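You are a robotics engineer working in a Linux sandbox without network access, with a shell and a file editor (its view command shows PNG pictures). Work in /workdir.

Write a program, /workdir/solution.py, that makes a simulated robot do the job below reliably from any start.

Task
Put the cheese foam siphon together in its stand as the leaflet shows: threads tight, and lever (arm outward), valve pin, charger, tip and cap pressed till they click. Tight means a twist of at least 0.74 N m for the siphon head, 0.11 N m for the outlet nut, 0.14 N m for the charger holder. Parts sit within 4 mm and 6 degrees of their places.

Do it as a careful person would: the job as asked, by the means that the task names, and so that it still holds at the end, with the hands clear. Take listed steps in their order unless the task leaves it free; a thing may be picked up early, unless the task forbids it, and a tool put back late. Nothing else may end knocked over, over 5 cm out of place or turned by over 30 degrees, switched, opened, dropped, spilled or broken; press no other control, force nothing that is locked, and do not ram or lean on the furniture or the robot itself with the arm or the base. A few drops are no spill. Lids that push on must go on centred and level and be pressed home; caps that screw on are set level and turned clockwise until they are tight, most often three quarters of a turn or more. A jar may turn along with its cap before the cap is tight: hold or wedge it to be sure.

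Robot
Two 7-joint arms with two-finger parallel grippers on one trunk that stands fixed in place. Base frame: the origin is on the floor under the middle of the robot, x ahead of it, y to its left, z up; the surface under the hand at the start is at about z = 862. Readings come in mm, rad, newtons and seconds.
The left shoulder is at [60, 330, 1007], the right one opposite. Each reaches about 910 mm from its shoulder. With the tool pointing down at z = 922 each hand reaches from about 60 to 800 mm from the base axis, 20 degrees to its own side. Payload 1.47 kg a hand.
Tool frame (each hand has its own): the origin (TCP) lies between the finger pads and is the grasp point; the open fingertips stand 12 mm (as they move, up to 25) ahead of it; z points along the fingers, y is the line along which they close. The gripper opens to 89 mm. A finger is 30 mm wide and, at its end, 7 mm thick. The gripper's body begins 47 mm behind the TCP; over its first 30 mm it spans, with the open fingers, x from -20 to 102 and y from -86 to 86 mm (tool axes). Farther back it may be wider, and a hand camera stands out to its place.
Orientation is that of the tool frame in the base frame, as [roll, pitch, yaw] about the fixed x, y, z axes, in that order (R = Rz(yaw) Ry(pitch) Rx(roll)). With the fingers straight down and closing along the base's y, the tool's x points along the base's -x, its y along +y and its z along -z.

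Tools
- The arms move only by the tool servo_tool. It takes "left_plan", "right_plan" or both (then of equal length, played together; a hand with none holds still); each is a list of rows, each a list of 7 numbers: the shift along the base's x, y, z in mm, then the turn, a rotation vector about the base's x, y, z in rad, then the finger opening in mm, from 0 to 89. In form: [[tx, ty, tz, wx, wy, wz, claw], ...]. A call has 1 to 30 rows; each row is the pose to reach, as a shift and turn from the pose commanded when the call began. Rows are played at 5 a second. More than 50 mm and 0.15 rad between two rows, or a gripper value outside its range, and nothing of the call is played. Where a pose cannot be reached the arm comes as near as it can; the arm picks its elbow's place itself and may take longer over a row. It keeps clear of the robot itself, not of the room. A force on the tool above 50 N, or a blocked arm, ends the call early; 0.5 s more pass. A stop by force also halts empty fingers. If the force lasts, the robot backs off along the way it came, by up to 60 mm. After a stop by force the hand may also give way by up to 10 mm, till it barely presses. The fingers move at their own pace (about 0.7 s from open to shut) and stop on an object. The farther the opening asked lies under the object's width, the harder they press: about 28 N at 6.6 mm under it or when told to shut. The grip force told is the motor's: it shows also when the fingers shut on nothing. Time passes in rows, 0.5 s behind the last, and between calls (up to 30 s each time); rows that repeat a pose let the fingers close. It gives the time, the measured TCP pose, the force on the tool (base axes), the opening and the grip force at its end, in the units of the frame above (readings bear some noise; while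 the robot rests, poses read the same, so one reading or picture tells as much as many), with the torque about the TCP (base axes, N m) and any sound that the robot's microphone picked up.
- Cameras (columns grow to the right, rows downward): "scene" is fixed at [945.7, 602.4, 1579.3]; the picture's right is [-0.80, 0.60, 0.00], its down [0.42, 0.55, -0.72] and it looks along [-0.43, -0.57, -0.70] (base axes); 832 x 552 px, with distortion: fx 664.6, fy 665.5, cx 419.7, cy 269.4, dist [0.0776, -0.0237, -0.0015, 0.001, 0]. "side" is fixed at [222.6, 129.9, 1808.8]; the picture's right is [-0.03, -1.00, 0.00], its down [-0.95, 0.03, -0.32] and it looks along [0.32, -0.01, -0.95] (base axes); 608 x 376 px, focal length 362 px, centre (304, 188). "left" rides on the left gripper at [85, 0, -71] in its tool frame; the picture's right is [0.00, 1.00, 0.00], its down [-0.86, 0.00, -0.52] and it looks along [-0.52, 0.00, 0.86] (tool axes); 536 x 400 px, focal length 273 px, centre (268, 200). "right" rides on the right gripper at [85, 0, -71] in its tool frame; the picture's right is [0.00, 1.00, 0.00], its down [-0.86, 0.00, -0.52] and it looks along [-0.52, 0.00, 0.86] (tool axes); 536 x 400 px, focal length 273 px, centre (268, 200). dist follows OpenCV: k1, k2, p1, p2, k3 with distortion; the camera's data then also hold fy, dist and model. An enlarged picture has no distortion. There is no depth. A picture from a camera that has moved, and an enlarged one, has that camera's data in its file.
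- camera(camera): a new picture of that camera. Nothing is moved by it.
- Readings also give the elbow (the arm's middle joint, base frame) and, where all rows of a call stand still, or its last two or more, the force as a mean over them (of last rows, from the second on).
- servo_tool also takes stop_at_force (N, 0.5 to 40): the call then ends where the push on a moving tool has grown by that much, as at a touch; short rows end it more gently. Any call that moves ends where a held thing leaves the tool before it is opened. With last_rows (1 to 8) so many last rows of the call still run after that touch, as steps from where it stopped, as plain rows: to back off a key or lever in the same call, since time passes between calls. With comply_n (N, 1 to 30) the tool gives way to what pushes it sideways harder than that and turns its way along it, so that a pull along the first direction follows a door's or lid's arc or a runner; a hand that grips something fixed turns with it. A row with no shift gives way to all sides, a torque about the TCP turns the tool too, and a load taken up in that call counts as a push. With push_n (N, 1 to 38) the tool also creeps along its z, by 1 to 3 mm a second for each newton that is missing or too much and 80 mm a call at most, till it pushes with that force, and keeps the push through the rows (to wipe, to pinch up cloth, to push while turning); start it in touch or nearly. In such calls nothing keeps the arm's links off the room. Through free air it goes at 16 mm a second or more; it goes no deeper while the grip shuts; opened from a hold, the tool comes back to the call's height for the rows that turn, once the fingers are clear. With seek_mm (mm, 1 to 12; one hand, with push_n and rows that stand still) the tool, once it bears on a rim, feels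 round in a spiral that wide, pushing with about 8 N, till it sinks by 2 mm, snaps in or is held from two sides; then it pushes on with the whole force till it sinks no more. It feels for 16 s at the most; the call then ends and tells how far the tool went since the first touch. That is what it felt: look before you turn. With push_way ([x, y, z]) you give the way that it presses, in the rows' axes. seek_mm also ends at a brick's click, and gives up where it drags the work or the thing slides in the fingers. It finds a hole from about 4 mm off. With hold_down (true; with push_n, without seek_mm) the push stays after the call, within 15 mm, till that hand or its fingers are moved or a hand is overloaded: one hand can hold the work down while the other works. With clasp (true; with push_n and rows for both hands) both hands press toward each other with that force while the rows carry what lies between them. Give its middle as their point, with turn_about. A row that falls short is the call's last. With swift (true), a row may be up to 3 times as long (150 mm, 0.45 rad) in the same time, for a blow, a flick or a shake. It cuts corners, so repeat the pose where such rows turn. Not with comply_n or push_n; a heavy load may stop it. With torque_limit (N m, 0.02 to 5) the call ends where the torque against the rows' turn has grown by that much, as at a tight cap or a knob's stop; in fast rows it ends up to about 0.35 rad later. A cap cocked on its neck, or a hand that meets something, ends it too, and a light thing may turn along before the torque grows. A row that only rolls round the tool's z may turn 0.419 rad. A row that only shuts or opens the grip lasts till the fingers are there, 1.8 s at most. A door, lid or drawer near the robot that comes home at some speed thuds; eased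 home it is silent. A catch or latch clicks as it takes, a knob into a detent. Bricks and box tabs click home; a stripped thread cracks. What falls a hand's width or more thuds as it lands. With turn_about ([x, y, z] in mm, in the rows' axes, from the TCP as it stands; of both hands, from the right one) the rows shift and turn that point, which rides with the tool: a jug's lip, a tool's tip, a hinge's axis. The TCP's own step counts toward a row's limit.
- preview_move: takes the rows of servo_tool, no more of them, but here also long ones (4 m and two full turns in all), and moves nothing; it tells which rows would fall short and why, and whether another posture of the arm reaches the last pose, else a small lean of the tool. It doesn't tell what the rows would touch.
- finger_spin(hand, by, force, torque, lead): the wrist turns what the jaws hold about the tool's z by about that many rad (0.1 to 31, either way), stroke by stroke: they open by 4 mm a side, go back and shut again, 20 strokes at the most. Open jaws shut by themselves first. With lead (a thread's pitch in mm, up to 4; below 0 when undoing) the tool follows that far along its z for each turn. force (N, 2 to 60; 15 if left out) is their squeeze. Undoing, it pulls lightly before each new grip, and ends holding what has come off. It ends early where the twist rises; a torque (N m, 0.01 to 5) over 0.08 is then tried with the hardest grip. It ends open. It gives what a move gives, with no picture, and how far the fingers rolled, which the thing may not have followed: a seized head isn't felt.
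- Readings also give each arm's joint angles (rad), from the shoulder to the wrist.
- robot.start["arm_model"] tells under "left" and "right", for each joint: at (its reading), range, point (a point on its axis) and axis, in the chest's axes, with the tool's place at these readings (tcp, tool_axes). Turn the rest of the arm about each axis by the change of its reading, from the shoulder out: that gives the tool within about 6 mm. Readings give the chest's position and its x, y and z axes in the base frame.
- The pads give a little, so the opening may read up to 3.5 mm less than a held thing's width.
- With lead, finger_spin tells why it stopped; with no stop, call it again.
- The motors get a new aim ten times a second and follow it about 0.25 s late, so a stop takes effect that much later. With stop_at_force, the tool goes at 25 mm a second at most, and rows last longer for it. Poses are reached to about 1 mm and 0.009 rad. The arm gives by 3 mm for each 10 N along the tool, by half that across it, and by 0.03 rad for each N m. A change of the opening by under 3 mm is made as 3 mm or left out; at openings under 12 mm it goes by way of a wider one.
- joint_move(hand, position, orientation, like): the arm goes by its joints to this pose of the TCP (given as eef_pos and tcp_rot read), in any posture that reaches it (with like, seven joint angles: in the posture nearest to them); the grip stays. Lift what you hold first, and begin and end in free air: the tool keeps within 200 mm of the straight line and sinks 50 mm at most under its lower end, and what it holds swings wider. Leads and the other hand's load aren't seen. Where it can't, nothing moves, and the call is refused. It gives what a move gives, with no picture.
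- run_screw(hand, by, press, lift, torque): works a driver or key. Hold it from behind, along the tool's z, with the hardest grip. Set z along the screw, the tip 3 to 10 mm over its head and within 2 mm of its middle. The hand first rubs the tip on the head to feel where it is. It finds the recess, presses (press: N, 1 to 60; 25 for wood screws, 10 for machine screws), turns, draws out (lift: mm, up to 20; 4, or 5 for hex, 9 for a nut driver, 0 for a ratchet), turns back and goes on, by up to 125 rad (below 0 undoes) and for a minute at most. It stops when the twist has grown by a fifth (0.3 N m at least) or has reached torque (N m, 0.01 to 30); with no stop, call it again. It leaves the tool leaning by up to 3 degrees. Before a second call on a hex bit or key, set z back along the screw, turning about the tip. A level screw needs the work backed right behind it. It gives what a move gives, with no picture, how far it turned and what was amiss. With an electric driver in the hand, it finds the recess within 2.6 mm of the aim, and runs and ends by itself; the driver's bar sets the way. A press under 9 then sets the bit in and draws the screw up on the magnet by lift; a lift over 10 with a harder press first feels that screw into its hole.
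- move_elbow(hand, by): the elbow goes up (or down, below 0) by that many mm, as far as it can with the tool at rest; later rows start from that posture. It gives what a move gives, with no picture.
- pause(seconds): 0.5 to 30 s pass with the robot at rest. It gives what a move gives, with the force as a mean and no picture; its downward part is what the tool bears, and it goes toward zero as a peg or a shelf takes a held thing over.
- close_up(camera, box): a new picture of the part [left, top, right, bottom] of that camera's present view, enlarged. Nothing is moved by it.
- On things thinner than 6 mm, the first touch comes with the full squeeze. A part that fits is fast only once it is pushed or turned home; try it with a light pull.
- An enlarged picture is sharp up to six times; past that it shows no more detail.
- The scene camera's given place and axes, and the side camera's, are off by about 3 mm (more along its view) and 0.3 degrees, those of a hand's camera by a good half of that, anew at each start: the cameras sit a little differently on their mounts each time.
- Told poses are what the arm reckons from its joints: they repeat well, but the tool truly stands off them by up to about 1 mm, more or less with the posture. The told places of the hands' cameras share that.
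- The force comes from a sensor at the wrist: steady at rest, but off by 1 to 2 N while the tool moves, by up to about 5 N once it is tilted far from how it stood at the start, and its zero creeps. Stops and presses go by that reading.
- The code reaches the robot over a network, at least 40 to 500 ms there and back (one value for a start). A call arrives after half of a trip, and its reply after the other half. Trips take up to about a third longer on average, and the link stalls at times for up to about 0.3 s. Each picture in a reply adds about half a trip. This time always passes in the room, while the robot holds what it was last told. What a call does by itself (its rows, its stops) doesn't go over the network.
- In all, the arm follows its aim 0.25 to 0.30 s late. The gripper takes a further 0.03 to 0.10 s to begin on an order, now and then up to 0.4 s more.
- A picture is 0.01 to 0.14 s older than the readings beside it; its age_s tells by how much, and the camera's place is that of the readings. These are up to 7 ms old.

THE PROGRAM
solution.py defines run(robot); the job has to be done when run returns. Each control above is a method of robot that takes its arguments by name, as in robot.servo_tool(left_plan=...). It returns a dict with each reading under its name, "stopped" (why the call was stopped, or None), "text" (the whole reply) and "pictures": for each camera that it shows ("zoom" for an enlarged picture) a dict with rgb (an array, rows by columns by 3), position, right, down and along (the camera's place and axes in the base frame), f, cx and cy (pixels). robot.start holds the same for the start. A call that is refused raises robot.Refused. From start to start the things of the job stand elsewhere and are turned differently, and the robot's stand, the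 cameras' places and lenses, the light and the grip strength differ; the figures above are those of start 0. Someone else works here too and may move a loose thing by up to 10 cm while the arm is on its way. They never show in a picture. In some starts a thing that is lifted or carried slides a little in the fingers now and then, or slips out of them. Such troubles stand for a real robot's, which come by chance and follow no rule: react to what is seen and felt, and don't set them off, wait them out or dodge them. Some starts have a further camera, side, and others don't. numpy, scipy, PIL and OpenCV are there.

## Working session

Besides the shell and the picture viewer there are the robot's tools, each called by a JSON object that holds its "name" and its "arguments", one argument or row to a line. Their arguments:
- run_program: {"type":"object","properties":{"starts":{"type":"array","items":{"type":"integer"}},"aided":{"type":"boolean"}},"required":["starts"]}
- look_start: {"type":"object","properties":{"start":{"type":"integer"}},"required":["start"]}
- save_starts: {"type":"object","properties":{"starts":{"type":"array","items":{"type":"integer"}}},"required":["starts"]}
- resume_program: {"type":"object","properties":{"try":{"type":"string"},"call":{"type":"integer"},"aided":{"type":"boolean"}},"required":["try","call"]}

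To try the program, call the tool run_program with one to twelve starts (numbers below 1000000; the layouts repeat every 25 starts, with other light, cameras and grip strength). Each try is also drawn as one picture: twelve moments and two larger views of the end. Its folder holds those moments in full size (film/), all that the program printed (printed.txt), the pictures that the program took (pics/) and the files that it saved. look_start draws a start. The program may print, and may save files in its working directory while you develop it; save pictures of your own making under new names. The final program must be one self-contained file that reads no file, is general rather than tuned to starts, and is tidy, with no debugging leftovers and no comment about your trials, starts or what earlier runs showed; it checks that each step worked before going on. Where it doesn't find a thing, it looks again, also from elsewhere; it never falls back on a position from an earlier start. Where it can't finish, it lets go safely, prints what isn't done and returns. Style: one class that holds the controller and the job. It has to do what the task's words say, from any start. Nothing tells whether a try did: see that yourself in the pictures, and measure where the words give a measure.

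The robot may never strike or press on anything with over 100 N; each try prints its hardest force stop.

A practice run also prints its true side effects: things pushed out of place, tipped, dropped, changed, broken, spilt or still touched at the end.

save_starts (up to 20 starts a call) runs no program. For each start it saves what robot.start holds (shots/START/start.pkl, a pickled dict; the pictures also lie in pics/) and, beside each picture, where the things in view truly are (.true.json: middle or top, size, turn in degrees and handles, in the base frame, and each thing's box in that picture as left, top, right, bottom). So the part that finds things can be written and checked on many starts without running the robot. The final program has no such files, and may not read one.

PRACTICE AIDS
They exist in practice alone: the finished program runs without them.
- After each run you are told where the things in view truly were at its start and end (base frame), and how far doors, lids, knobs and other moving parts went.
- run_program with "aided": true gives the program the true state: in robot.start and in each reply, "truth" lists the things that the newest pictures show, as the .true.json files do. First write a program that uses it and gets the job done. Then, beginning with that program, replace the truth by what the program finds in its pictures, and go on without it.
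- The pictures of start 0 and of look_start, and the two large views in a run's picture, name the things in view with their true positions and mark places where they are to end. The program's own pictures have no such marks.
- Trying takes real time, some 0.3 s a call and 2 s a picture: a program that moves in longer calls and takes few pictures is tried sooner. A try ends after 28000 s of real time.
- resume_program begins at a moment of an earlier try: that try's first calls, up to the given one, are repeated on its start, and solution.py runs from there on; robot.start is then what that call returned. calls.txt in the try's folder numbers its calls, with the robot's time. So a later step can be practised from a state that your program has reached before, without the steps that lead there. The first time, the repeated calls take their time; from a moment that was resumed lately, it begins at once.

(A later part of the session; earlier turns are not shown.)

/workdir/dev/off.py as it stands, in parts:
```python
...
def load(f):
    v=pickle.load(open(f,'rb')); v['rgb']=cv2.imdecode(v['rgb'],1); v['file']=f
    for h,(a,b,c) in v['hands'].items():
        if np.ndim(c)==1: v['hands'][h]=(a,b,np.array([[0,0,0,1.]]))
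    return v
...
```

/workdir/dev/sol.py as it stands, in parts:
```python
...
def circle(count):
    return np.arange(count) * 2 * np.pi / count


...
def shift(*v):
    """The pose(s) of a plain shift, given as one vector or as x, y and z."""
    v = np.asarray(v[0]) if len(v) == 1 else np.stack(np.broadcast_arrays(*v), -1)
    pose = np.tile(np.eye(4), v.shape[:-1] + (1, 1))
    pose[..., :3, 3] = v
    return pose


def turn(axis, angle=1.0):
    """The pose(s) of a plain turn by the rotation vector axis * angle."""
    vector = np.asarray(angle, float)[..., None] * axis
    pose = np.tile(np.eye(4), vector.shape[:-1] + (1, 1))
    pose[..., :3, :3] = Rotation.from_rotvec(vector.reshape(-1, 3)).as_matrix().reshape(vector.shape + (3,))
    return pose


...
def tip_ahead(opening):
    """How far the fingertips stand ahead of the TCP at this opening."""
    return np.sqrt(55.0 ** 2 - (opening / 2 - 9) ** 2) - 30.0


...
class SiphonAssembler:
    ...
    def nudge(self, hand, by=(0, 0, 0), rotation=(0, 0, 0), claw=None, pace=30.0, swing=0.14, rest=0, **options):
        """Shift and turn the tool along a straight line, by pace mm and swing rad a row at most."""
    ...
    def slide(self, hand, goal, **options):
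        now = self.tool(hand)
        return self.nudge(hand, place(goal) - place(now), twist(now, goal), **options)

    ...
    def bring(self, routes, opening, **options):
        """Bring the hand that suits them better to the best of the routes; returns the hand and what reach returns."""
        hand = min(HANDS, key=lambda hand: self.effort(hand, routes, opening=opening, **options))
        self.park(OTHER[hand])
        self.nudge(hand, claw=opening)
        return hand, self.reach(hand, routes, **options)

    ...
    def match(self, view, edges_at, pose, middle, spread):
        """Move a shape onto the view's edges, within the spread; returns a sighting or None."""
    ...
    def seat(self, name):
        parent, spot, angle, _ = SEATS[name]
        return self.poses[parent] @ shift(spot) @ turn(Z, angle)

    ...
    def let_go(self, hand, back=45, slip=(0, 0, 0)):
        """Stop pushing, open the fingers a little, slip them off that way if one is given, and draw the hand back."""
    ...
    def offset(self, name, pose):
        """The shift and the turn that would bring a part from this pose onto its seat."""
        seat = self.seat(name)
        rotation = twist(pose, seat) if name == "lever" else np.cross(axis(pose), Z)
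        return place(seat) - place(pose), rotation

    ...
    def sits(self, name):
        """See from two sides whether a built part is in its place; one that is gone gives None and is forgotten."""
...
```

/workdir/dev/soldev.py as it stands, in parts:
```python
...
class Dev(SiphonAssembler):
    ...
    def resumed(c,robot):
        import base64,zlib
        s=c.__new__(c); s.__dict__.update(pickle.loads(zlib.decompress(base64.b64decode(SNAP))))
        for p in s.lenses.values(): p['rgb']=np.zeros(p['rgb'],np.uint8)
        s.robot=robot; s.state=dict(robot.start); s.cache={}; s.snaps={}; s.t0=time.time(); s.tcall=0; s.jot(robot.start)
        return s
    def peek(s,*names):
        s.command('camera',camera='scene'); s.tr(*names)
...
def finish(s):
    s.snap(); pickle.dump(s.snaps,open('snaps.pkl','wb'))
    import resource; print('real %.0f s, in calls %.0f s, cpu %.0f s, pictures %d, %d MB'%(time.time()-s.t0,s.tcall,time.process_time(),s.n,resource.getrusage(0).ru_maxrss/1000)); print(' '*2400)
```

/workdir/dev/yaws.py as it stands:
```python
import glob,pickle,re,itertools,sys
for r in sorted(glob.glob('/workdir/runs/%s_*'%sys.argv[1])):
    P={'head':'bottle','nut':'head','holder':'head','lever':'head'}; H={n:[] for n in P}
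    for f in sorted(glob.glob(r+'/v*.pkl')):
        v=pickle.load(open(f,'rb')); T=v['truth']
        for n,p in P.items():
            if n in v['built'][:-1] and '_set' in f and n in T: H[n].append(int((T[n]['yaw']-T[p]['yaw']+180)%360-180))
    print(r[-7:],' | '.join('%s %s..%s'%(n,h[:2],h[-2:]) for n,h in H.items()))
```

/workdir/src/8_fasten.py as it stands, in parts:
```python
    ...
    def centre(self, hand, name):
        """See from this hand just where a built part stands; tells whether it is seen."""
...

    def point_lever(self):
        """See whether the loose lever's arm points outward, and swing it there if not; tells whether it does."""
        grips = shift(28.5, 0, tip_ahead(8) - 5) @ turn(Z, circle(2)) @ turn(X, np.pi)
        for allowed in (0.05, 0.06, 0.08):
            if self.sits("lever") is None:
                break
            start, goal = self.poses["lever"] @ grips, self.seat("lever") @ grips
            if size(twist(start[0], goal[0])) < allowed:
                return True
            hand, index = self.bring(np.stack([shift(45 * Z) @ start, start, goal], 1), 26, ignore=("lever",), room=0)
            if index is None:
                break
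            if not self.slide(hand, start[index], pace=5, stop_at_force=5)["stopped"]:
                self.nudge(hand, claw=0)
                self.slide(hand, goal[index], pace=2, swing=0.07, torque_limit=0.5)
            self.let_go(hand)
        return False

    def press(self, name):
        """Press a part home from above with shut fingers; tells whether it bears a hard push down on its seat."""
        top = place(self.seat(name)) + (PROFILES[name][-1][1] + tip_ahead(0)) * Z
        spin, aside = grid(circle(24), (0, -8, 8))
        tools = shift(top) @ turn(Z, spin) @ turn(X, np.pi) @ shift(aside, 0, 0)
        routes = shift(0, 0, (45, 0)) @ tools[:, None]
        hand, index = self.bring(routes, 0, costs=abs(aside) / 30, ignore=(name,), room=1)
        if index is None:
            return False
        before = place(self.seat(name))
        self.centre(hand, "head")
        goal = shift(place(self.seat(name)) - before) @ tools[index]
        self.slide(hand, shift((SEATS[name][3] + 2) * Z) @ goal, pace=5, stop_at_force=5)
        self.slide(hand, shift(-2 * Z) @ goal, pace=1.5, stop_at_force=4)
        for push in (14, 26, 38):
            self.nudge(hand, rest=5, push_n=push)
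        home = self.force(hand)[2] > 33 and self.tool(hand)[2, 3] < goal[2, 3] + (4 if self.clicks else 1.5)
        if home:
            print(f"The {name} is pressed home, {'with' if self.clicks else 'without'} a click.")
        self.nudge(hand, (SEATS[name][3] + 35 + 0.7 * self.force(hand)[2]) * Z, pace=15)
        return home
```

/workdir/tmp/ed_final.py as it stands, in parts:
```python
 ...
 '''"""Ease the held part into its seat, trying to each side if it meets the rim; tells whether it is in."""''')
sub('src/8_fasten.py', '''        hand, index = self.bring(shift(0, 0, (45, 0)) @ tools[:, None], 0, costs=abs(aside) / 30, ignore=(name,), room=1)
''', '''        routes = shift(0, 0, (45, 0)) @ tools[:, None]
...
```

```bash
cd /workdir; cp -r src tmp/src_027; dev/brief 027_start65 | cut -c1-260 | head -30; echo ------; dev/brief 027_start24 | cut -c1-260 | head -30; python3 dev/yaws.py 027; cat dev/span
```

```text
 seen leaflet v5 worth 1.39 score 0.76 shown 1.00 [ 775. -234.7 980.8] err [-14.6 4.9 11.6] tilt 30/0
 seen block v9 worth 0.85 score 0.47 shown 1.00 [ 476.7 -197.1 876.7] err [ 0.7 -4.1 -1.5] tilt 0/0
 seen bottle v10 worth 0.89 score 0.49 shown 1.00 [811.4 89.4 940.1] err [-1.6 -2.6 6. ] tilt 0/0
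 seen head v11 worth 1.11 score 0.61 shown 1.00 [632.6 14. 888.2] err [ 0.6 -3. 4.3] tilt 0/0
 seen sieve v12 worth 1.19 score 0.85 shown 1.00 [539.7 -41.7 875.5] err [ 0.7 -2.7 4.5] tilt 0/0
 seen holder v14 worth 1.24 score 0.70 shown 1.00 [465.6 -75.4 879.3] err [-0.4 -3.4 4.3] tilt 90/90
 seen cap v16 worth 0.96 score 0.69 shown 1.00 [757. -13.5 865.4] err [ 2. -6.5 -5.6] tilt 0/0
 seen pin v17 worth 1.21 score 0.67 shown 1.00 [377.5 -23.6 872.2] err [ 1.5 -2.6 6.2] tilt 89/90
 seen stand v59 worth 1.15 score 0.63 shown 1.00 [692.7 208.4 885.3] err [-1.3 -0.6 4.3] tilt 0/0
 > calibrate left None FAILED [-2.94 -0.4 2.02]
 > calibrate right None FAILED [ 0.83 -1.33 -1.26]
~~~~~ gasket call 90 real 515
 > plan_pick lever (6.59, 'left', 6339, 16)
 > plan_pick lever (6.58, 'left', 6339, 16)
~~~~~ nut call 104 real 575
===== bottle call 133 real 707  measure bottle [70, 71, 72] score 0.54 part moved [ 0.71 -2.78 -2.48] [ 0. 0. -0.] siphon moved [-0.22 0.56 0.17] [0.] offset [ -0.87 3.28 -66.56] [ 0. 0. -0.] err [ 0.3
===== sieve call 166 real 769 ===== gasket call 197 real 823 ===== head call 231 real 877 #241 t457 line_up<set_in l jm [ 510. 75. 1159.] heard: thud stopped (left hand): the held thing left the tool; the commanded pose is now the measured one
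The head has slipped from the fingers.
#242 t458 holds<line_up l 0,0,0 r0.00 c65 -> 509.9,74.5,1160.7 F 0.1,0,0.4 M 0,0.01,-0.01 w65.2 g0 (2s) heard: thud, thud
 > line_up head False FAILED
 measure head [88, 89] score 0.02 part moved [0. 0. 0.] [ 0. 0. -0.] siphon moved [-1.33 -1.25 0.04] [-0.] offset [-1.31 -0.86 0.04] [-0. -0. 0.] err [ 328.9 -140.3 996.6
 > sits head None FAILED
 > set_in head False FAILED
 > examine head None FAILED
 > examine head None FAILED
 seen head v138 worth 0.72 score 0.40 shown 0.97 [819.9 -22.2 881.5] err [ 638.9 -238.3 852.5] tilt 82/90
 seen head v139 worth 0.69 score 0.41 shown 1.00 [814.9 -17.6 885.2] err [ 633.9 -233.6 856.2] tilt 63/90
 > pick head False FAILED
 > pick head False FAILED
 seen head v148 worth 0.69 score 0.40 shown 0.96 [829.8 -18.6 877.8] err [ 648.8 -234.7 848.8] tilt 92/90
------
 seen leaflet v5 worth 1.38 score 0.76 shown 1.00 [ 776.5 -233.8 978.4] err [-12. 8.9 9.2] tilt 30/0
 seen cap v16 worth 0.95 score 0.68 shown 1.00 [531. 78.4 861.9] err [-4. -3.6 -9.1] tilt 0/0
 seen pin v17 worth 1.17 score 0.64 shown 1.00 [501.1 -29.9 861.3] err [ 1.1 1.1 -4.7] tilt 93/90
 > calibrate left None FAILED [-0.17 -0.49 -0.69]
 > calibrate right None FAILED [-1.54 0.77 -0.08]
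 > plan_pick lever (9.17, 'right', 3992, 16)
 > plan_pick lever (6.34, 'right', 4086, 16)
~~~~~ lever call 55 real 240
 > plan_pick lever (6.23, 'right', 4086, 16)
===== bottle call 74 real 424 ===== sieve call 104 real 506 ===== gasket call 134 real 560 ===== head call 164 real 621 The head is tight at 0.85 N m.
===== lever call 249 real 927  > sits lever False FAILED
 > sits lever False FAILED
 > sits lever False FAILED
#329 t705 press<fasten r 0,0,0 r0.00 c0 push=26 -> 421.6,-96.2,1069.1 F -3.4,-3.2,25.2 M -0.05,0.03,-0.01 w0 g22 (4s) heard: snap
The lever is pressed home, with a click.
===== pin call 338 real 1118  > plan_pick pin (11.9, 'right', 6192, 6)
~~~~~ pin call 338 real 1118
#376 t796 set_in<install l 0,0,-6.6 r0.00 c0 stop=25 -> 405.2,-68.8,1065.8 F -0.5,0.3,9.4 M -0.33,0.15,-0.14 w8 g27 (6s) heard: snap
The pin is pressed home, with a click.
===== nut call 398 real 1267 The nut is tight at 0.20 N m.
===== charger call 481 real 1546 #504 t1041 set_in<install r 0,0,-8.1 r0.00 c0 stop=25 -> 432.4,-80.6,1088.7 F 1.1,-1.8,6.8 M 0.05,0.04,-0.11 w17.5 g28 (6s) heard: snap
The charger is pressed home, with a click.
===== holder call 526 real 1656 The holder is tight at 0.23 N m.
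===== tip call 604 real 1913 #634 t1290 set_in<install r 0,0,-8.6 r0.00 c0 stop=25 -> 394.7,-105.5,1091.1 F 0.3,-1.2,5.3 M 0.13,-0.07,-0.14 w18.9 g28 (7s) heard: snap
The tip is pressed home, with a click.
===== cap call 655 real 2066 #690 t1398 press<fasten r 0,0,0 r0.00 c0 push=26 -> 396,-90,1137.4 F -4.3,-3.2,25.7 M -0.05,0,-0.03 w0 g22 (5s) heard: snap
The cap is pressed home, with a click.
The siphon is put together.
real 2180 s, in calls 1811 s, cpu 193 s, pictures 117, 372 MB
start24 head [-162, -162]..[-162, -162] | nut [-93, -93]..[-93, -93] | holder [-85, -85]..[-85, -85] | lever [-5, -5]..[-5, -5]
start49 head [173, 173]..[174, 174] | nut [-112, -112]..[-113, -113] | holder [-155, -155]..[-156, -156] | lever [0, 0]..[-1, -1]
start64 head [148, 148]..[147, 147] | nut [18, 18]..[18, 18] | holder [41, 41]..[41, 41] | lever [0, 0]..[0, 0]
start65 head []..[] | nut []..[] | holder []..[] | lever []..[]
start67 head [24, 24]..[24, 24] | nut [-119, -119]..[-119, -119] | holder [28, 28]..[28, 28] | lever [1, 1]..[1, 1]
start69 head [148, 148]..[148, 148] | nut [169, 169]..[168, 168] | holder [9, 9]..[9, 9] | lever [-2, -2]..[-2, -2]
start74 head [-164, -164]..[-163, -163] | nut [-86, -86]..[-85, -85] | holder [-83, -83]..[-83, -83] | lever [0, 0]..[1, 1]
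#!/usr/bin/env python3
# span RUN a b [width]: log lines between call numbers
import sys,re
r,a,b=sys.argv[1],int(sys.argv[2]),int(sys.argv[3]); W=int(sys.argv[4]) if len(sys.argv)>4 else 150
n=0; out=0
for l in open('/workdir/runs/%s/printed.txt'%r):
    m=re.match(r'#(\d+) ',l)
    if m: n=int(m[1])
    if a<=n<=b and re.match(r'#|=====|~~~| +(>|seen|NOT|measure|truth)',l) and not re.search(r'(observe|park)<\w+ \w (jm|0,0,0)',l):
        l=re.sub(' +',' ',l.rstrip()); l=re.sub(r'np\.\w+\(([\d.]{1,4}|inf)\d*\)',r'\1',l); l=re.sub(r'stopped in row \d+ \(\w+ hand\): ','',l); l=re.sub(r' t\d+','',l,count=1)
        l=re.sub(r' M \S+| q \[.*?\]|\{.*','',l)
        print(l[:W+120*('measure' in l)]); out+=1
        if out>70: print('...'); break
```

View /workdir/runs/027_start65/film.png

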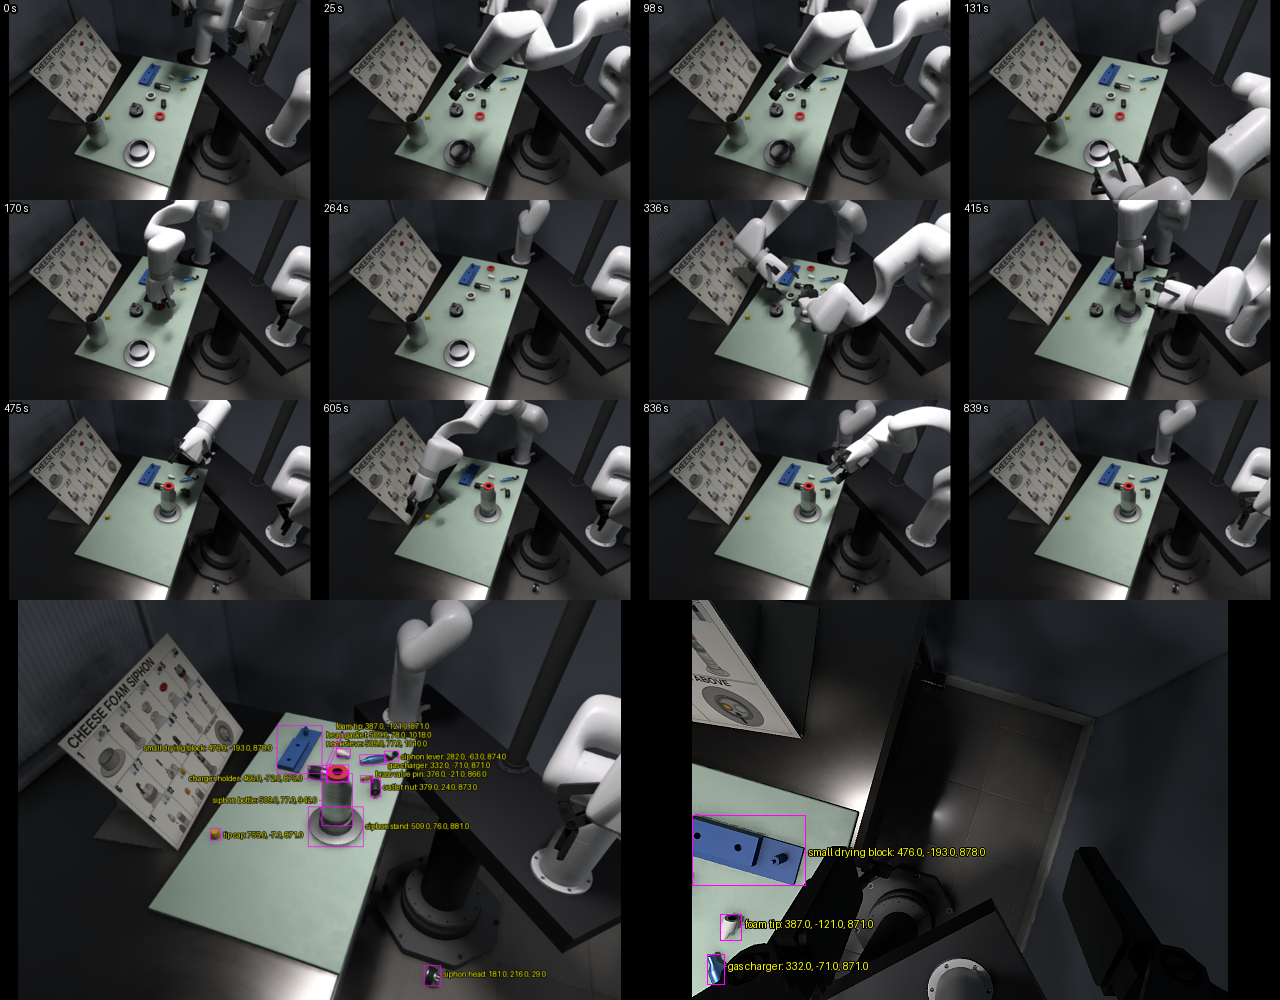

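```bash
cd /workdir && dev/span 027_start65 231 243 170; echo -----; dev/span 027_start24 268 337 130 | grep -vE "shoot|jm " | head -60; echo; grep -h "left the tool" runs/0[12]*/printed.txt | wc -l; for f in runs/019* runs/02[1247]*; do python3 - $f <<'EOF'
import sys,re
cur=None
for l in open(sys.argv[1]+'/printed.txt'):
    m=re.match(r'(=====|~~~~~) (\w+)',l)
    if m: cur=m[2]
    if 'left the tool' in l: print(sys.argv[1][5:],cur,re.sub(r' +',' ',l)[:75].strip())
EOF
done 2>/dev/null
```

```text
#232 pick<fetch l 0,0,0 r0.00 c74 -> 542.6,131.1,1071.2 F 0.3,-0.4,0.2 w74.2 g0 (1s)
#233 pick<fetch l jm [ 603. 112. 1043.]
#234 pick<fetch l jm [632. 13. 943.]
 seen head v87 worth 0.84 score 0.49 shown 1.00 [632.1 14.5 884.9] err [ 0.1 -2.5 1. ] tilt 0/0
#236 pick<fetch l -0.7,1.8,-30.2 r0.01 c74 stop=6 -> 631.5,14.1,912.7 F -0.1,0.2,0.5 w74.2 g0 (2s)
#237 pick<fetch l 0.6,1,-21.5 r0.01 c74 stop=6 -> 632.3,15.9,891.5 F -0.7,-0.2,0.8 w74.2 g0 (2s)
#238 pick<fetch l -0.2,-0.8,-3.3 r0.01 c74 stop=6 -> 631.8,14.5,888.4 F 0.1,-0.1,0.4 w74.2 g0 (1s)
#239 pick<fetch l 0,0,0 r0.00 c0 -> 632,14.3,888.6 F -0.5,0.4,0.2 w57.2 g28 (2s)
#240 pick<fetch l 0,0,60 r0.00 c0 -> 632.1,14.8,948 F -0.1,0,-2.3 w57.2 g27 (2s)
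 > pick head True
 > fetch head left
#241 line_up<set_in l jm [ 510. 75. 1159.] heard: thud stopped (left hand): the held thing left the tool; the commanded pose is now the measured one
#242 holds<line_up l 0,0,0 r0.00 c65 -> 509.9,74.5,1160.7 F 0.1,0,0.4 w65.2 g0 (2s) heard: thud, thud
#243 holds<line_up l -0.8,0.4,45 r0.00 c65 -> 509.1,75.1,1205.5 F 0.1,0,0.1 w64.8 g0 (1s)
 > line_up head False FAILED
-----
#268 pick<fetch l -0.4,0.1,-2.8 r0.01 c24 stop=6 -> 520.2,163.5,887.7 F 0.4,-0.1,0.3 w24.1 g0 (1s)
#269 pick<fetch l 0,0,0 r0.00 c0 -> 520.5,163.1,888.1 F 0.2,1.8,2.8 w8.4 g28 (2s)
#270 pick<fetch l 0,0,60 r0.00 c0 -> 520.1,163,947.9 F 0,-0.6,0 w8.4 g28 (2s)
 > pick lever True
 > fetch lever left
#273 steer<line_up l 0.5,0.3,-28.4 r0.00 c0 stop=5 -> 454.4,-101.7,1029.7 F 0.4,-1.1,-1.2 w8.4 g28 (2s)
 measure lever [63, 64, 65] score 0.55 part moved [-1.4 -0.94 0.11] [ 0.02 0.01 -0.02] siphon moved [-0.11 -0.45 0.02] [0.] offset [ 1.02 0.09 -18.62] [-0.02 -0. 0.03] err [-1.7 0. -0.6] tilt 1/1 err [-1.4 -0.9 0.3] tilt 0/0 [0.53 0.67 0.58] [0.51 0.
#280 steer<line_up l 1.2,0.7,-8.5 r0.03 c0 stop=5 -> 455.7,-101,1021.2 F 0.1,-1.4,-1.4 w8.4 g28 (3s)
 > line_up lever True
#281 steer<lower l -0.1,0,-0.1 r0.01 c0 stop=5 -> 455.7,-101,1021 F -0.2,-1.4,-1.2 w8.4 g28 (1s)
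#282 lower<set_in l 0,0,-9.3 r0.00 c0 stop=4 -> 455.6,-100.9,1012.9 F -0.2,-0.8,1.2 w8.4 g28 (3s)
 > lower lever True
 truth lever [430.0, -105.0, 1032.0] yaw 42.0 tilt 1 [1016.0, 1047.0]
#284 let_go<set_in l 0,0,0 r0.00 c14 -> 455.7,-100.9,1011.9 F 0.8,-1.4,-2.2 w14.3 g0 (3s)
#285 let_go<set_in l 3.5,-3.9,-15.1 r0.00 c14 stop=4 -> 458.8,-104.7,996.6 F 0,-1.1,-1.2 w14.3 g0 (3s)
#286 let_go<set_in l 0,0,0 r0.00 c19 -> 458.9,-104.8,996.6 F -0.1,-1.2,-1.3 w19.2 g0 (1s)
#287 let_go<set_in l 28.8,34.5,-2.6 r0.00 c19 -> 488,-70,994.2 F -0.1,-1.3,-1.5 w19.2 g0 (1s)
 > set_in lever True
 measure lever [66, 67] score 0.60 part moved [0.02 0.6 0.53] [0.07 0.07 0.06] siphon moved [ 0.11 -0.44 -0.01] [-0.] offset [ 0.24 -0.28 -1.7 ] [-0.07 -0.06 -0.06] err [-1.5 -1.1 -0.5] tilt 6/6 err [-1.2 -1.3 0.2] tilt 0/0 [0.58 0.63] [0.54 0.68]
 > sits lever False FAILED
 truth lever [430.0, -104.0, 1031.0] yaw 45.0 tilt 6 [1014.0, 1049.0]
#294 bring<point_lever r 0,0,0 r0.00 c26 -> 416.4,-104.7,1138.9 F -0.3,-0.6,0 w25.5 g0 (1s)
#296 point_lever<fasten r -0.4,0.3,-44.8 r0.00 c26 stop=5 -> 440,-116.7,1055.3 F 0,-0.2,0.2 w25.5 g0 (2s)
#297 point_lever<fasten r 0,0,0 r0.00 c0 -> 440.2,-116.6,1055 F 0.4,0.6,-0.1 w8.4 g28 (2s)
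#298 point_lever<fasten r -0.9,-1.8,0 r0.06 c0 torq=0.5 -> 439.2,-118.5,1054.9 F 0,0.9,0.1 w8.4 g28 (2s)
#299 let_go<point_lever r 0,0,0 r0.00 c19 -> 439.3,-118.6,1054.9 F 0.1,-0.2,0.2 w19.2 g0 (2s)
#300 let_go<point_lever r 0,0,45 r0.00 c19 -> 438.7,-118.6,1100.2 F 0,-0.3,-0.4 w19.2 g0 (1s)
 measure lever [68, 69] score 0.60 part moved [-0.7 0.64 0.55] [ 0.07 0.06 -0.03] siphon moved [-0.03 0.33 -0. ] [0.] offset [ 0.08 -0.16 -1.62] [-0.07 -0.06 0.12] err [-1. -0.2 -0.5] tilt 5/6 err [-1.3 -1. 0.2] tilt 0/0 [0.6 0.59] [0.64 0.67]
 > sits lever False FAILED
 truth lever [428.0, -106.0, 1031.0] yaw 35.0 tilt 6 [1014.0, 1049.0]
#309 bring<point_lever r 0,0,0 r0.00 c26 -> 367.1,-497.3,1156.9 F -0.2,-0.6,0.2 w26.2 g0 (1s)
#311 point_lever<fasten r 0.2,-0.5,-44.6 r0.00 c26 stop=5 -> 436.6,-120.8,1055.3 F -0.2,0.1,-0.1 w26.2 g0 (2s)
#312 point_lever<fasten r 0,0,0 r0.00 c0 -> 436.8,-120.7,1055.5 F 0.4,-0.1,0.2 w8.4 g28 (2s)
#313 point_lever<fasten r 2.6,2.8,-0.5 r0.12 c0 torq=0.5 -> 439.4,-118.5,1055.5 F 0.5,-1,1.8 w8.4 g28 (2s)
#314 let_go<point_lever r 0,0,0 r0.00 c19 -> 439.9,-117.4,1055.4 F -0.2,-0.5,-0.1 w19.2 g0 (2s)
#315 let_go<point_lever r 0,0.2,45 r0.00 c19 -> 439.3,-117.7,1099.7 F 0,-0.2,-0.2 w19.2 g0 (1s)
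 measure lever [70, 71] score 0.59 part moved [-1.02 0.04 0.45] [ 0.07 0.06 -0.09] siphon moved [ 0.19 0.21 -0.06] [-0.] offset [ 0.08 -0.18 -1.59] [-0.07 -0.06 0.06] err [-1.3 -0.6 -0.6] tilt 5/6 err [-1.1 -0.7 0.2] tilt 0/0 [0.59 0.58] [0.65 0.67]
 > sits lever False FAILED
 truth lever [429.0, -105.0, 1031.0] yaw 38.0 tilt 6 [1014.0, 1049.0]
 > point_lever True
#323 bring<press r 0,0,0 r0.00 c0 -> 366.8,-498.1,1156.9 F 0.2,-0.4,0.2 w0 g21 (1s)
#326 press<fasten r -0.9,0.1,-36.1 r0.00 c0 stop=5 -> 420.3,-96.5,1078.7 F -0.1,-0.2,-0.1 w0 g20 (3s)
#327 press<fasten r 0.1,-0.5,-11.1 r0.00 c0 stop=4 -> 420.3,-96.5,1070.6 F -0.6,-0.1,0.5 w0 g22 (3s) touch
#328 press<fasten r 0,0,0 r0.00 c0 push=14 -> 420.6,-96.5,1070 F -1.9,-1,13.4 w0 g22 (5s)
#329 press<fasten r 0,0,0 r0.00 c0 push=26 -> 421.6,-96.2,1069.1 F -3.4,-3.2,25.2 w0 g22 (4s) heard: snap
#330 press<fasten r 0,0,0 r0.00 c0 push=38 -> 422.8,-95.6,1069 F -4.6,-4.7,38.1 w0 g22 (4s)
#331 press<fasten r 0,0,68.7 r0.00 c0 -> 419.7,-97.4,1111.6 F -0.1,-0.6,-0.3 w0 g20 (3s)
 > press lever True
 truth lever [429.0, -106.0, 1031.0] yaw 36.0 tilt 0 [1016.0, 1046.0]
 measure lever [73, 74] score 0.57 part moved [-0.08 0.53 -0.02] [-0.01 0. -0.02] siphon moved [0.03 0.82 0.02] [-0.] offset [-0.07 0.14 0.13] [0.01 0. 0.08] err [-1.1 -0.3 -1.1] tilt 1/0 err [-1.2 -0.5 0.2] tilt 0/0 [0.59 0.56] [0.63 0.72]
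 > sits lever True
 truth lever [429.0, -106.0, 1031.0] yaw 36.0 tilt 0 [1016.0, 1046.0]
 > install lever True
===== pin call 338 real 1118
 > plan_pick pin (11.9, 'right', 6192, 6)
~~~~~ pin call 338 real 1118
 > plan_pick pin (2.41, 'left', 6336, 16)

16
019_start39 holder #480 t1099 pick<fetch r 6.2,0.3,59.7 r0.00 c0 -> 514.2,-287,948.7 F 0.2,-0.
019_start40 stand #74 t216 put_down<relay l jm [424. 75. 945.] q [0.3 0.4 0. 1.6 0. 1.2 0. ]
019_start42 holder #521 t852 pick<fetch l 1.8,3,59.9 r0.00 c0 -> 404.4,22.7,952.1 F 0.4,0,-0.2
019_start42 holder #548 t883 pick<fetch l 0.9,3.4,59.9 r0.00 c0 -> 407.7,21.3,951.3 F 0.3,-0.1
021_start33 bottle #90 t201 pick<fetch l -5.1,0.9,59.8 r0.00 c0 -> 525.1,284.4,1058.8 F -0.6,-
021_start35 bottle #58 t116 pick<fetch r 9.9,-16.9,56.7 r0.00 c0 -> 498.4,209.5,1011.3 F -0.6,
021_start35 bottle #151 t233 pick<fetch r -4.5,-2.6,59.8 r0.00 c0 -> 486.9,-168.9,1064.7 F 0.4
021_start40 gasket #74 t158 put_down<relay r jm [ 356. -190. 938.] q [ 0.6 0.2 0. 1.7 -0. 1.2
021_start44 bottle #71 t151 pick<fetch l -10.1,1.8,59.1 r0.00 c0 -> 605.7,-103.3,1066 F -0.2,-
022_start30 gasket #161 t279 let_go<set_in l -0.3,-0.7,2.5 r0.00 c28 -> 477.8,-32.6,1047.3 F 1
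022_start33 cap #618 t1156 pick<fetch l 0,0,60 r0.00 c0 -> 498.9,-123.3,951.8 F -0.3,-1.2,0
022_start44 head #257 t424 pick<fetch l -2.5,4.6,59.8 r0.00 c0 -> 668.3,52.8,935.1 F -0.4,-0
024_start25 lever #324 t555 line_up<set_in l jm [ 445. 106. 1127.] q [ 0. -0.2 -0. 2.1 1.3 1.
024_start37 lever #265 t439 line_up<set_in r jm [ 464. -189. 1076.] q [ 0.6 -0.5 0.1 2.4 -0.9
024_start44 lever #241 t437 pick<relay r 0,0,0 r0.00 c0 -> 367.4,-230.2,897.8 F 0.1,0.2,1.9 M
027_start65 head #241 t457 line_up<set_in l jm [ 510. 75. 1159.] q [ 0.5 0.2 0. 1.2 -0. 1.7
```

```bash
cd /workdir && cat > tmp/ed6.py <<'EOF'
import sys,re
s=open('src/8_fasten.py').read()
a=s.index('    def point_lever(self):'); b=s.index('    def press(self, name):')
s=s[:a]+'''    def lever_swings(self, beyond):
        """Routes that take the loose lever from above and swing its arm outward, and by this angle beyond."""
        grips = shift(28.5, 0, tip_ahead(8) - 5) @ turn(Z, circle(2)) @ turn(X, np.pi)
        start, goal = self.poses["lever"] @ grips, self.seat("lever") @ turn(Z, beyond) @ grips
        return np.stack([shift(45 * Z) @ start, start, goal], 1)

    def point_lever(self):
        """See whether the loose lever's arm points outward, and swing it there if not; tells whether it does."""
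        beyond, swung = 0.0, False
        for allowed in (0.04, 0.04, 0.05, 0.06, 0.07):
            if self.sits("lever") is None:
                break
            short = self.offset("lever", self.poses["lever"])[1][2]
            if abs(short) < allowed:
                return True
            beyond = np.clip(beyond + 0.7 * short * swung, -0.15, 0.15)
            hand, index = self.bring(self.lever_swings(beyond), 26, ignore=("lever",), room=0)
            if index is None:
                break
            self.centre(hand, "head")
            _, start, goal = self.lever_swings(beyond)[index]
            swung = not self.slide(hand, start, pace=5, stop_at_force=5)["stopped"]
            if swung:
                self.nudge(hand, claw=0)
                self.slide(hand, goal, pace=2, swing=0.07, torque_limit=0.5)
            self.let_go(hand)
        return False

'''+s[b:]
open('src/8_fasten.py','w').write(s)
EOF
python3 tmp/ed6.py; cat > dev/e8.py <<'EOF'
def run(robot):
    s=Dev.resumed(robot)
    try:
        for off in (None,0.2,-0.2,0.12,-0.35):
            if off:
                hand,index=s.bring(s.lever_swings(off),26,ignore=('lever',),room=0)
                _,a,b=s.lever_swings(off)[index]
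                s.slide(hand,a,pace=5,stop_at_force=5); s.nudge(hand,claw=0); s.slide(hand,b,pace=2,swing=0.07); s.let_go(hand)
            print('===== TEST',off)
            s.point_lever(); s.peek('head')
        s.press('lever'); s.sits('lever')
    except Exception: traceback.print_exc(file=sys.stdout)
    finish(s)
EOF
python3 -c "
import pickle;k=sorted(pickle.load(open('runs/027_start24/snaps.pkl','rb')));print([c for c in k if 270<c<300])"; dev/mk e8 027_start24 287
```

```text
[271, 272, 273, 274, 275, 276, 277, 278, 279, 280, 281, 282, 283, 284, 285, 286, 287, 288, 289, 290, 291, 292, 293, 294, 295, 296, 297, 298, 299]
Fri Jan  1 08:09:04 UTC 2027
```

{"name": "resume_program", "arguments": {
  "try": "027_start24",
  "call": 287,
  "aided": true
}}

```text
start 24: the program ran to its end; ended at 1067 s after 226 calls; force stops 0; side effects: none; picture: runs/028_start24/film.png
truly, at the start (base frame, mm): siphon stand middle [409.0, -77.0, 881.0], turned -134.0 degrees; siphon bottle middle [620.0, -8.0, 934.0], turned -131.0 degrees; neck sieve middle [738.0, 277.0, 871.0], turned 53.0 degrees; head gasket middle [639.0, 241.0, 867.0], turned -62.0 degrees; siphon head middle [476.0, 42.0, 884.0], turned -75.0 degrees; siphon lever middle [493.0, -141.0, 873.0], turned -129.0 degrees; brass valve pin middle [500.0, -31.0, 866.0], turned -28.0 degrees; outlet nut middle [773.0, 95.0, 873.0], turned -67.0 degrees; gas charger middle [414.0, -218.0, 871.0], turned 114.0 degrees; charger holder middle [530.0, -240.0, 875.0], turned 66.0 degrees; foam tip middle [350.0, -176.0, 871.0], turned -170.0 degrees; tip cap middle [535.0, 82.0, 871.0], turned 109.0 degrees; small drying block middle [526.0, -126.0, 878.0], turned -140.0 degrees
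truly, at the end (base frame, mm): siphon stand middle [409.0, -77.0, 881.0], turned -134.0 degrees; siphon bottle middle [410.0, -78.0, 942.0], turned -156.0 degrees; neck sieve middle [409.0, -78.0, 1010.0], turned -82.0 degrees; head gasket middle [409.0, -77.0, 1018.0], turned 180.0 degrees; siphon head middle [410.0, -78.0, 1025.0], turned 41.0 degrees; siphon lever middle [429.0, -106.0, 1031.0], turned 39.0 degrees; brass valve pin middle [500.0, -31.0, 866.0], turned -28.0 degrees; outlet nut middle [773.0, 95.0, 873.0], turned -67.0 degrees; gas charger middle [414.0, -218.0, 871.0], turned 114.0 degrees; charger holder middle [530.0, -240.0, 875.0], turned 66.0 degrees; foam tip middle [350.0, -176.0, 871.0], turned -170.0 degrees; tip cap middle [535.0, 82.0, 871.0], turned 109.0 degrees; small drying block middle [526.0, -126.0, 878.0], turned -140.0 degrees; leaflet middle [785.0, -238.0, 983.0], turned -144.0 degrees
031.0] yaw 39.0 tilt 0 [1016.0, 1046.0]
real 585 s, in calls 536 s, cpu 50 s, pictures 105, 123 MB
```

```bash
cd /workdir; grep -E "TEST|truth (lever|head)|point_lever (True|False)|measure lever|centre|snap" runs/028_start24/printed.txt | sed -E 's/ +/ /g; s/.*measure lever.*offset \[[^]]*\] (\[[^]]*\]).*/  m \1/; s/\[10[0-9.]*, 10[0-9.]*\]$//' | cut -c1-90 | tr '\n' ';' | sed 's/=====/\n/g'
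```

```text
 TEST None;  m [-0.08 -0.06 -0.06]; truth lever [430.0, -104.0, 1031.0] yaw 45.0 tilt 6 ;  m [-0.07 -0.06 0.05]; truth lever [429.0, -105.0, 1031.0] yaw 38.0 tilt 6 ;  m [-0.07 -0.06 0.05]; truth lever [429.0, -105.0, 1031.0] yaw 39.0 tilt 6 ; truth head [410.0, -78.0, 1025.0] yaw 41.0 tilt 0 ;
 TEST 0.2;  m [-0.07 -0.07 -0.14]; truth lever [430.0, -104.0, 1031.0] yaw 49.0 tilt 6 ;  m [-0.07 -0.07 0.03]; truth lever [429.0, -105.0, 1031.0] yaw 39.0 tilt 6 ; truth head [410.0, -79.0, 1025.0] yaw 41.0 tilt 0 ;
 TEST -0.2;  m [-0.08 -0.05 0.27]; truth lever [426.0, -107.0, 1031.0] yaw 26.0 tilt 6 ;  m [-0.08 -0.06 0.08]; truth lever [428.0, -106.0, 1031.0] yaw 36.0 tilt 6 ;  m [-0.07 -0.06 -0.01]; truth lever [429.0, -105.0, 1031.0] yaw 41.0 tilt 6 ; truth head [410.0, -79.0, 1025.0] yaw 41.0 tilt 0 ;
 TEST 0.12;  m [-0.08 -0.06 -0.05]; truth lever [429.0, -105.0, 1031.0] yaw 43.0 tilt 6 ;  m [-0.08 -0.06 0.07]; truth lever [428.0, -106.0, 1031.0] yaw 37.0 tilt 6 ;  m [-0.07 -0.06 -0.02]; truth lever [429.0, -105.0, 1031.0] yaw 42.0 tilt 6 ; truth head [410.0, -79.0, 1025.0] yaw 41.0 tilt 0 ;
 TEST -0.35;  m [-0.09 -0.04 0.45]; truth lever [424.0, -107.0, 1031.0] yaw 15.0 tilt 6 ;  m [-0.08 -0.06 0.05]; truth lever [428.0, -105.0, 1031.0] yaw 38.0 tilt 6 ;  m [-0.07 -0.06 0.02]; truth lever [428.0, -105.0, 1031.0] yaw 39.0 tilt 6 ; truth head [409.0, -78.0, 1025.0] yaw 41.0 tilt 0 ;#503 t1048 press<run r 0,0,0 r0.00 c0 push=26 -> 421.2,-96.4,1069 F -3.5,-4.3,25.2 M -0.02; truth lever [429.0, -106.0, 1031.0] yaw 39.0 tilt 0 ;  m [0. 0. 0.03]; truth lever [429.0, -106.0, 1031.0] yaw 39.0 tilt 0 ;
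```

```bash
cd /workdir && dev/mk && awk 'length>120' solution.py; md5sum solution.py; cp solution.py tmp/final_v2.py; cp -r src tmp/src_v2
```

```text
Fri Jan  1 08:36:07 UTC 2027
40eecaf01d666bc127a99599cf2782d1  solution.py
```

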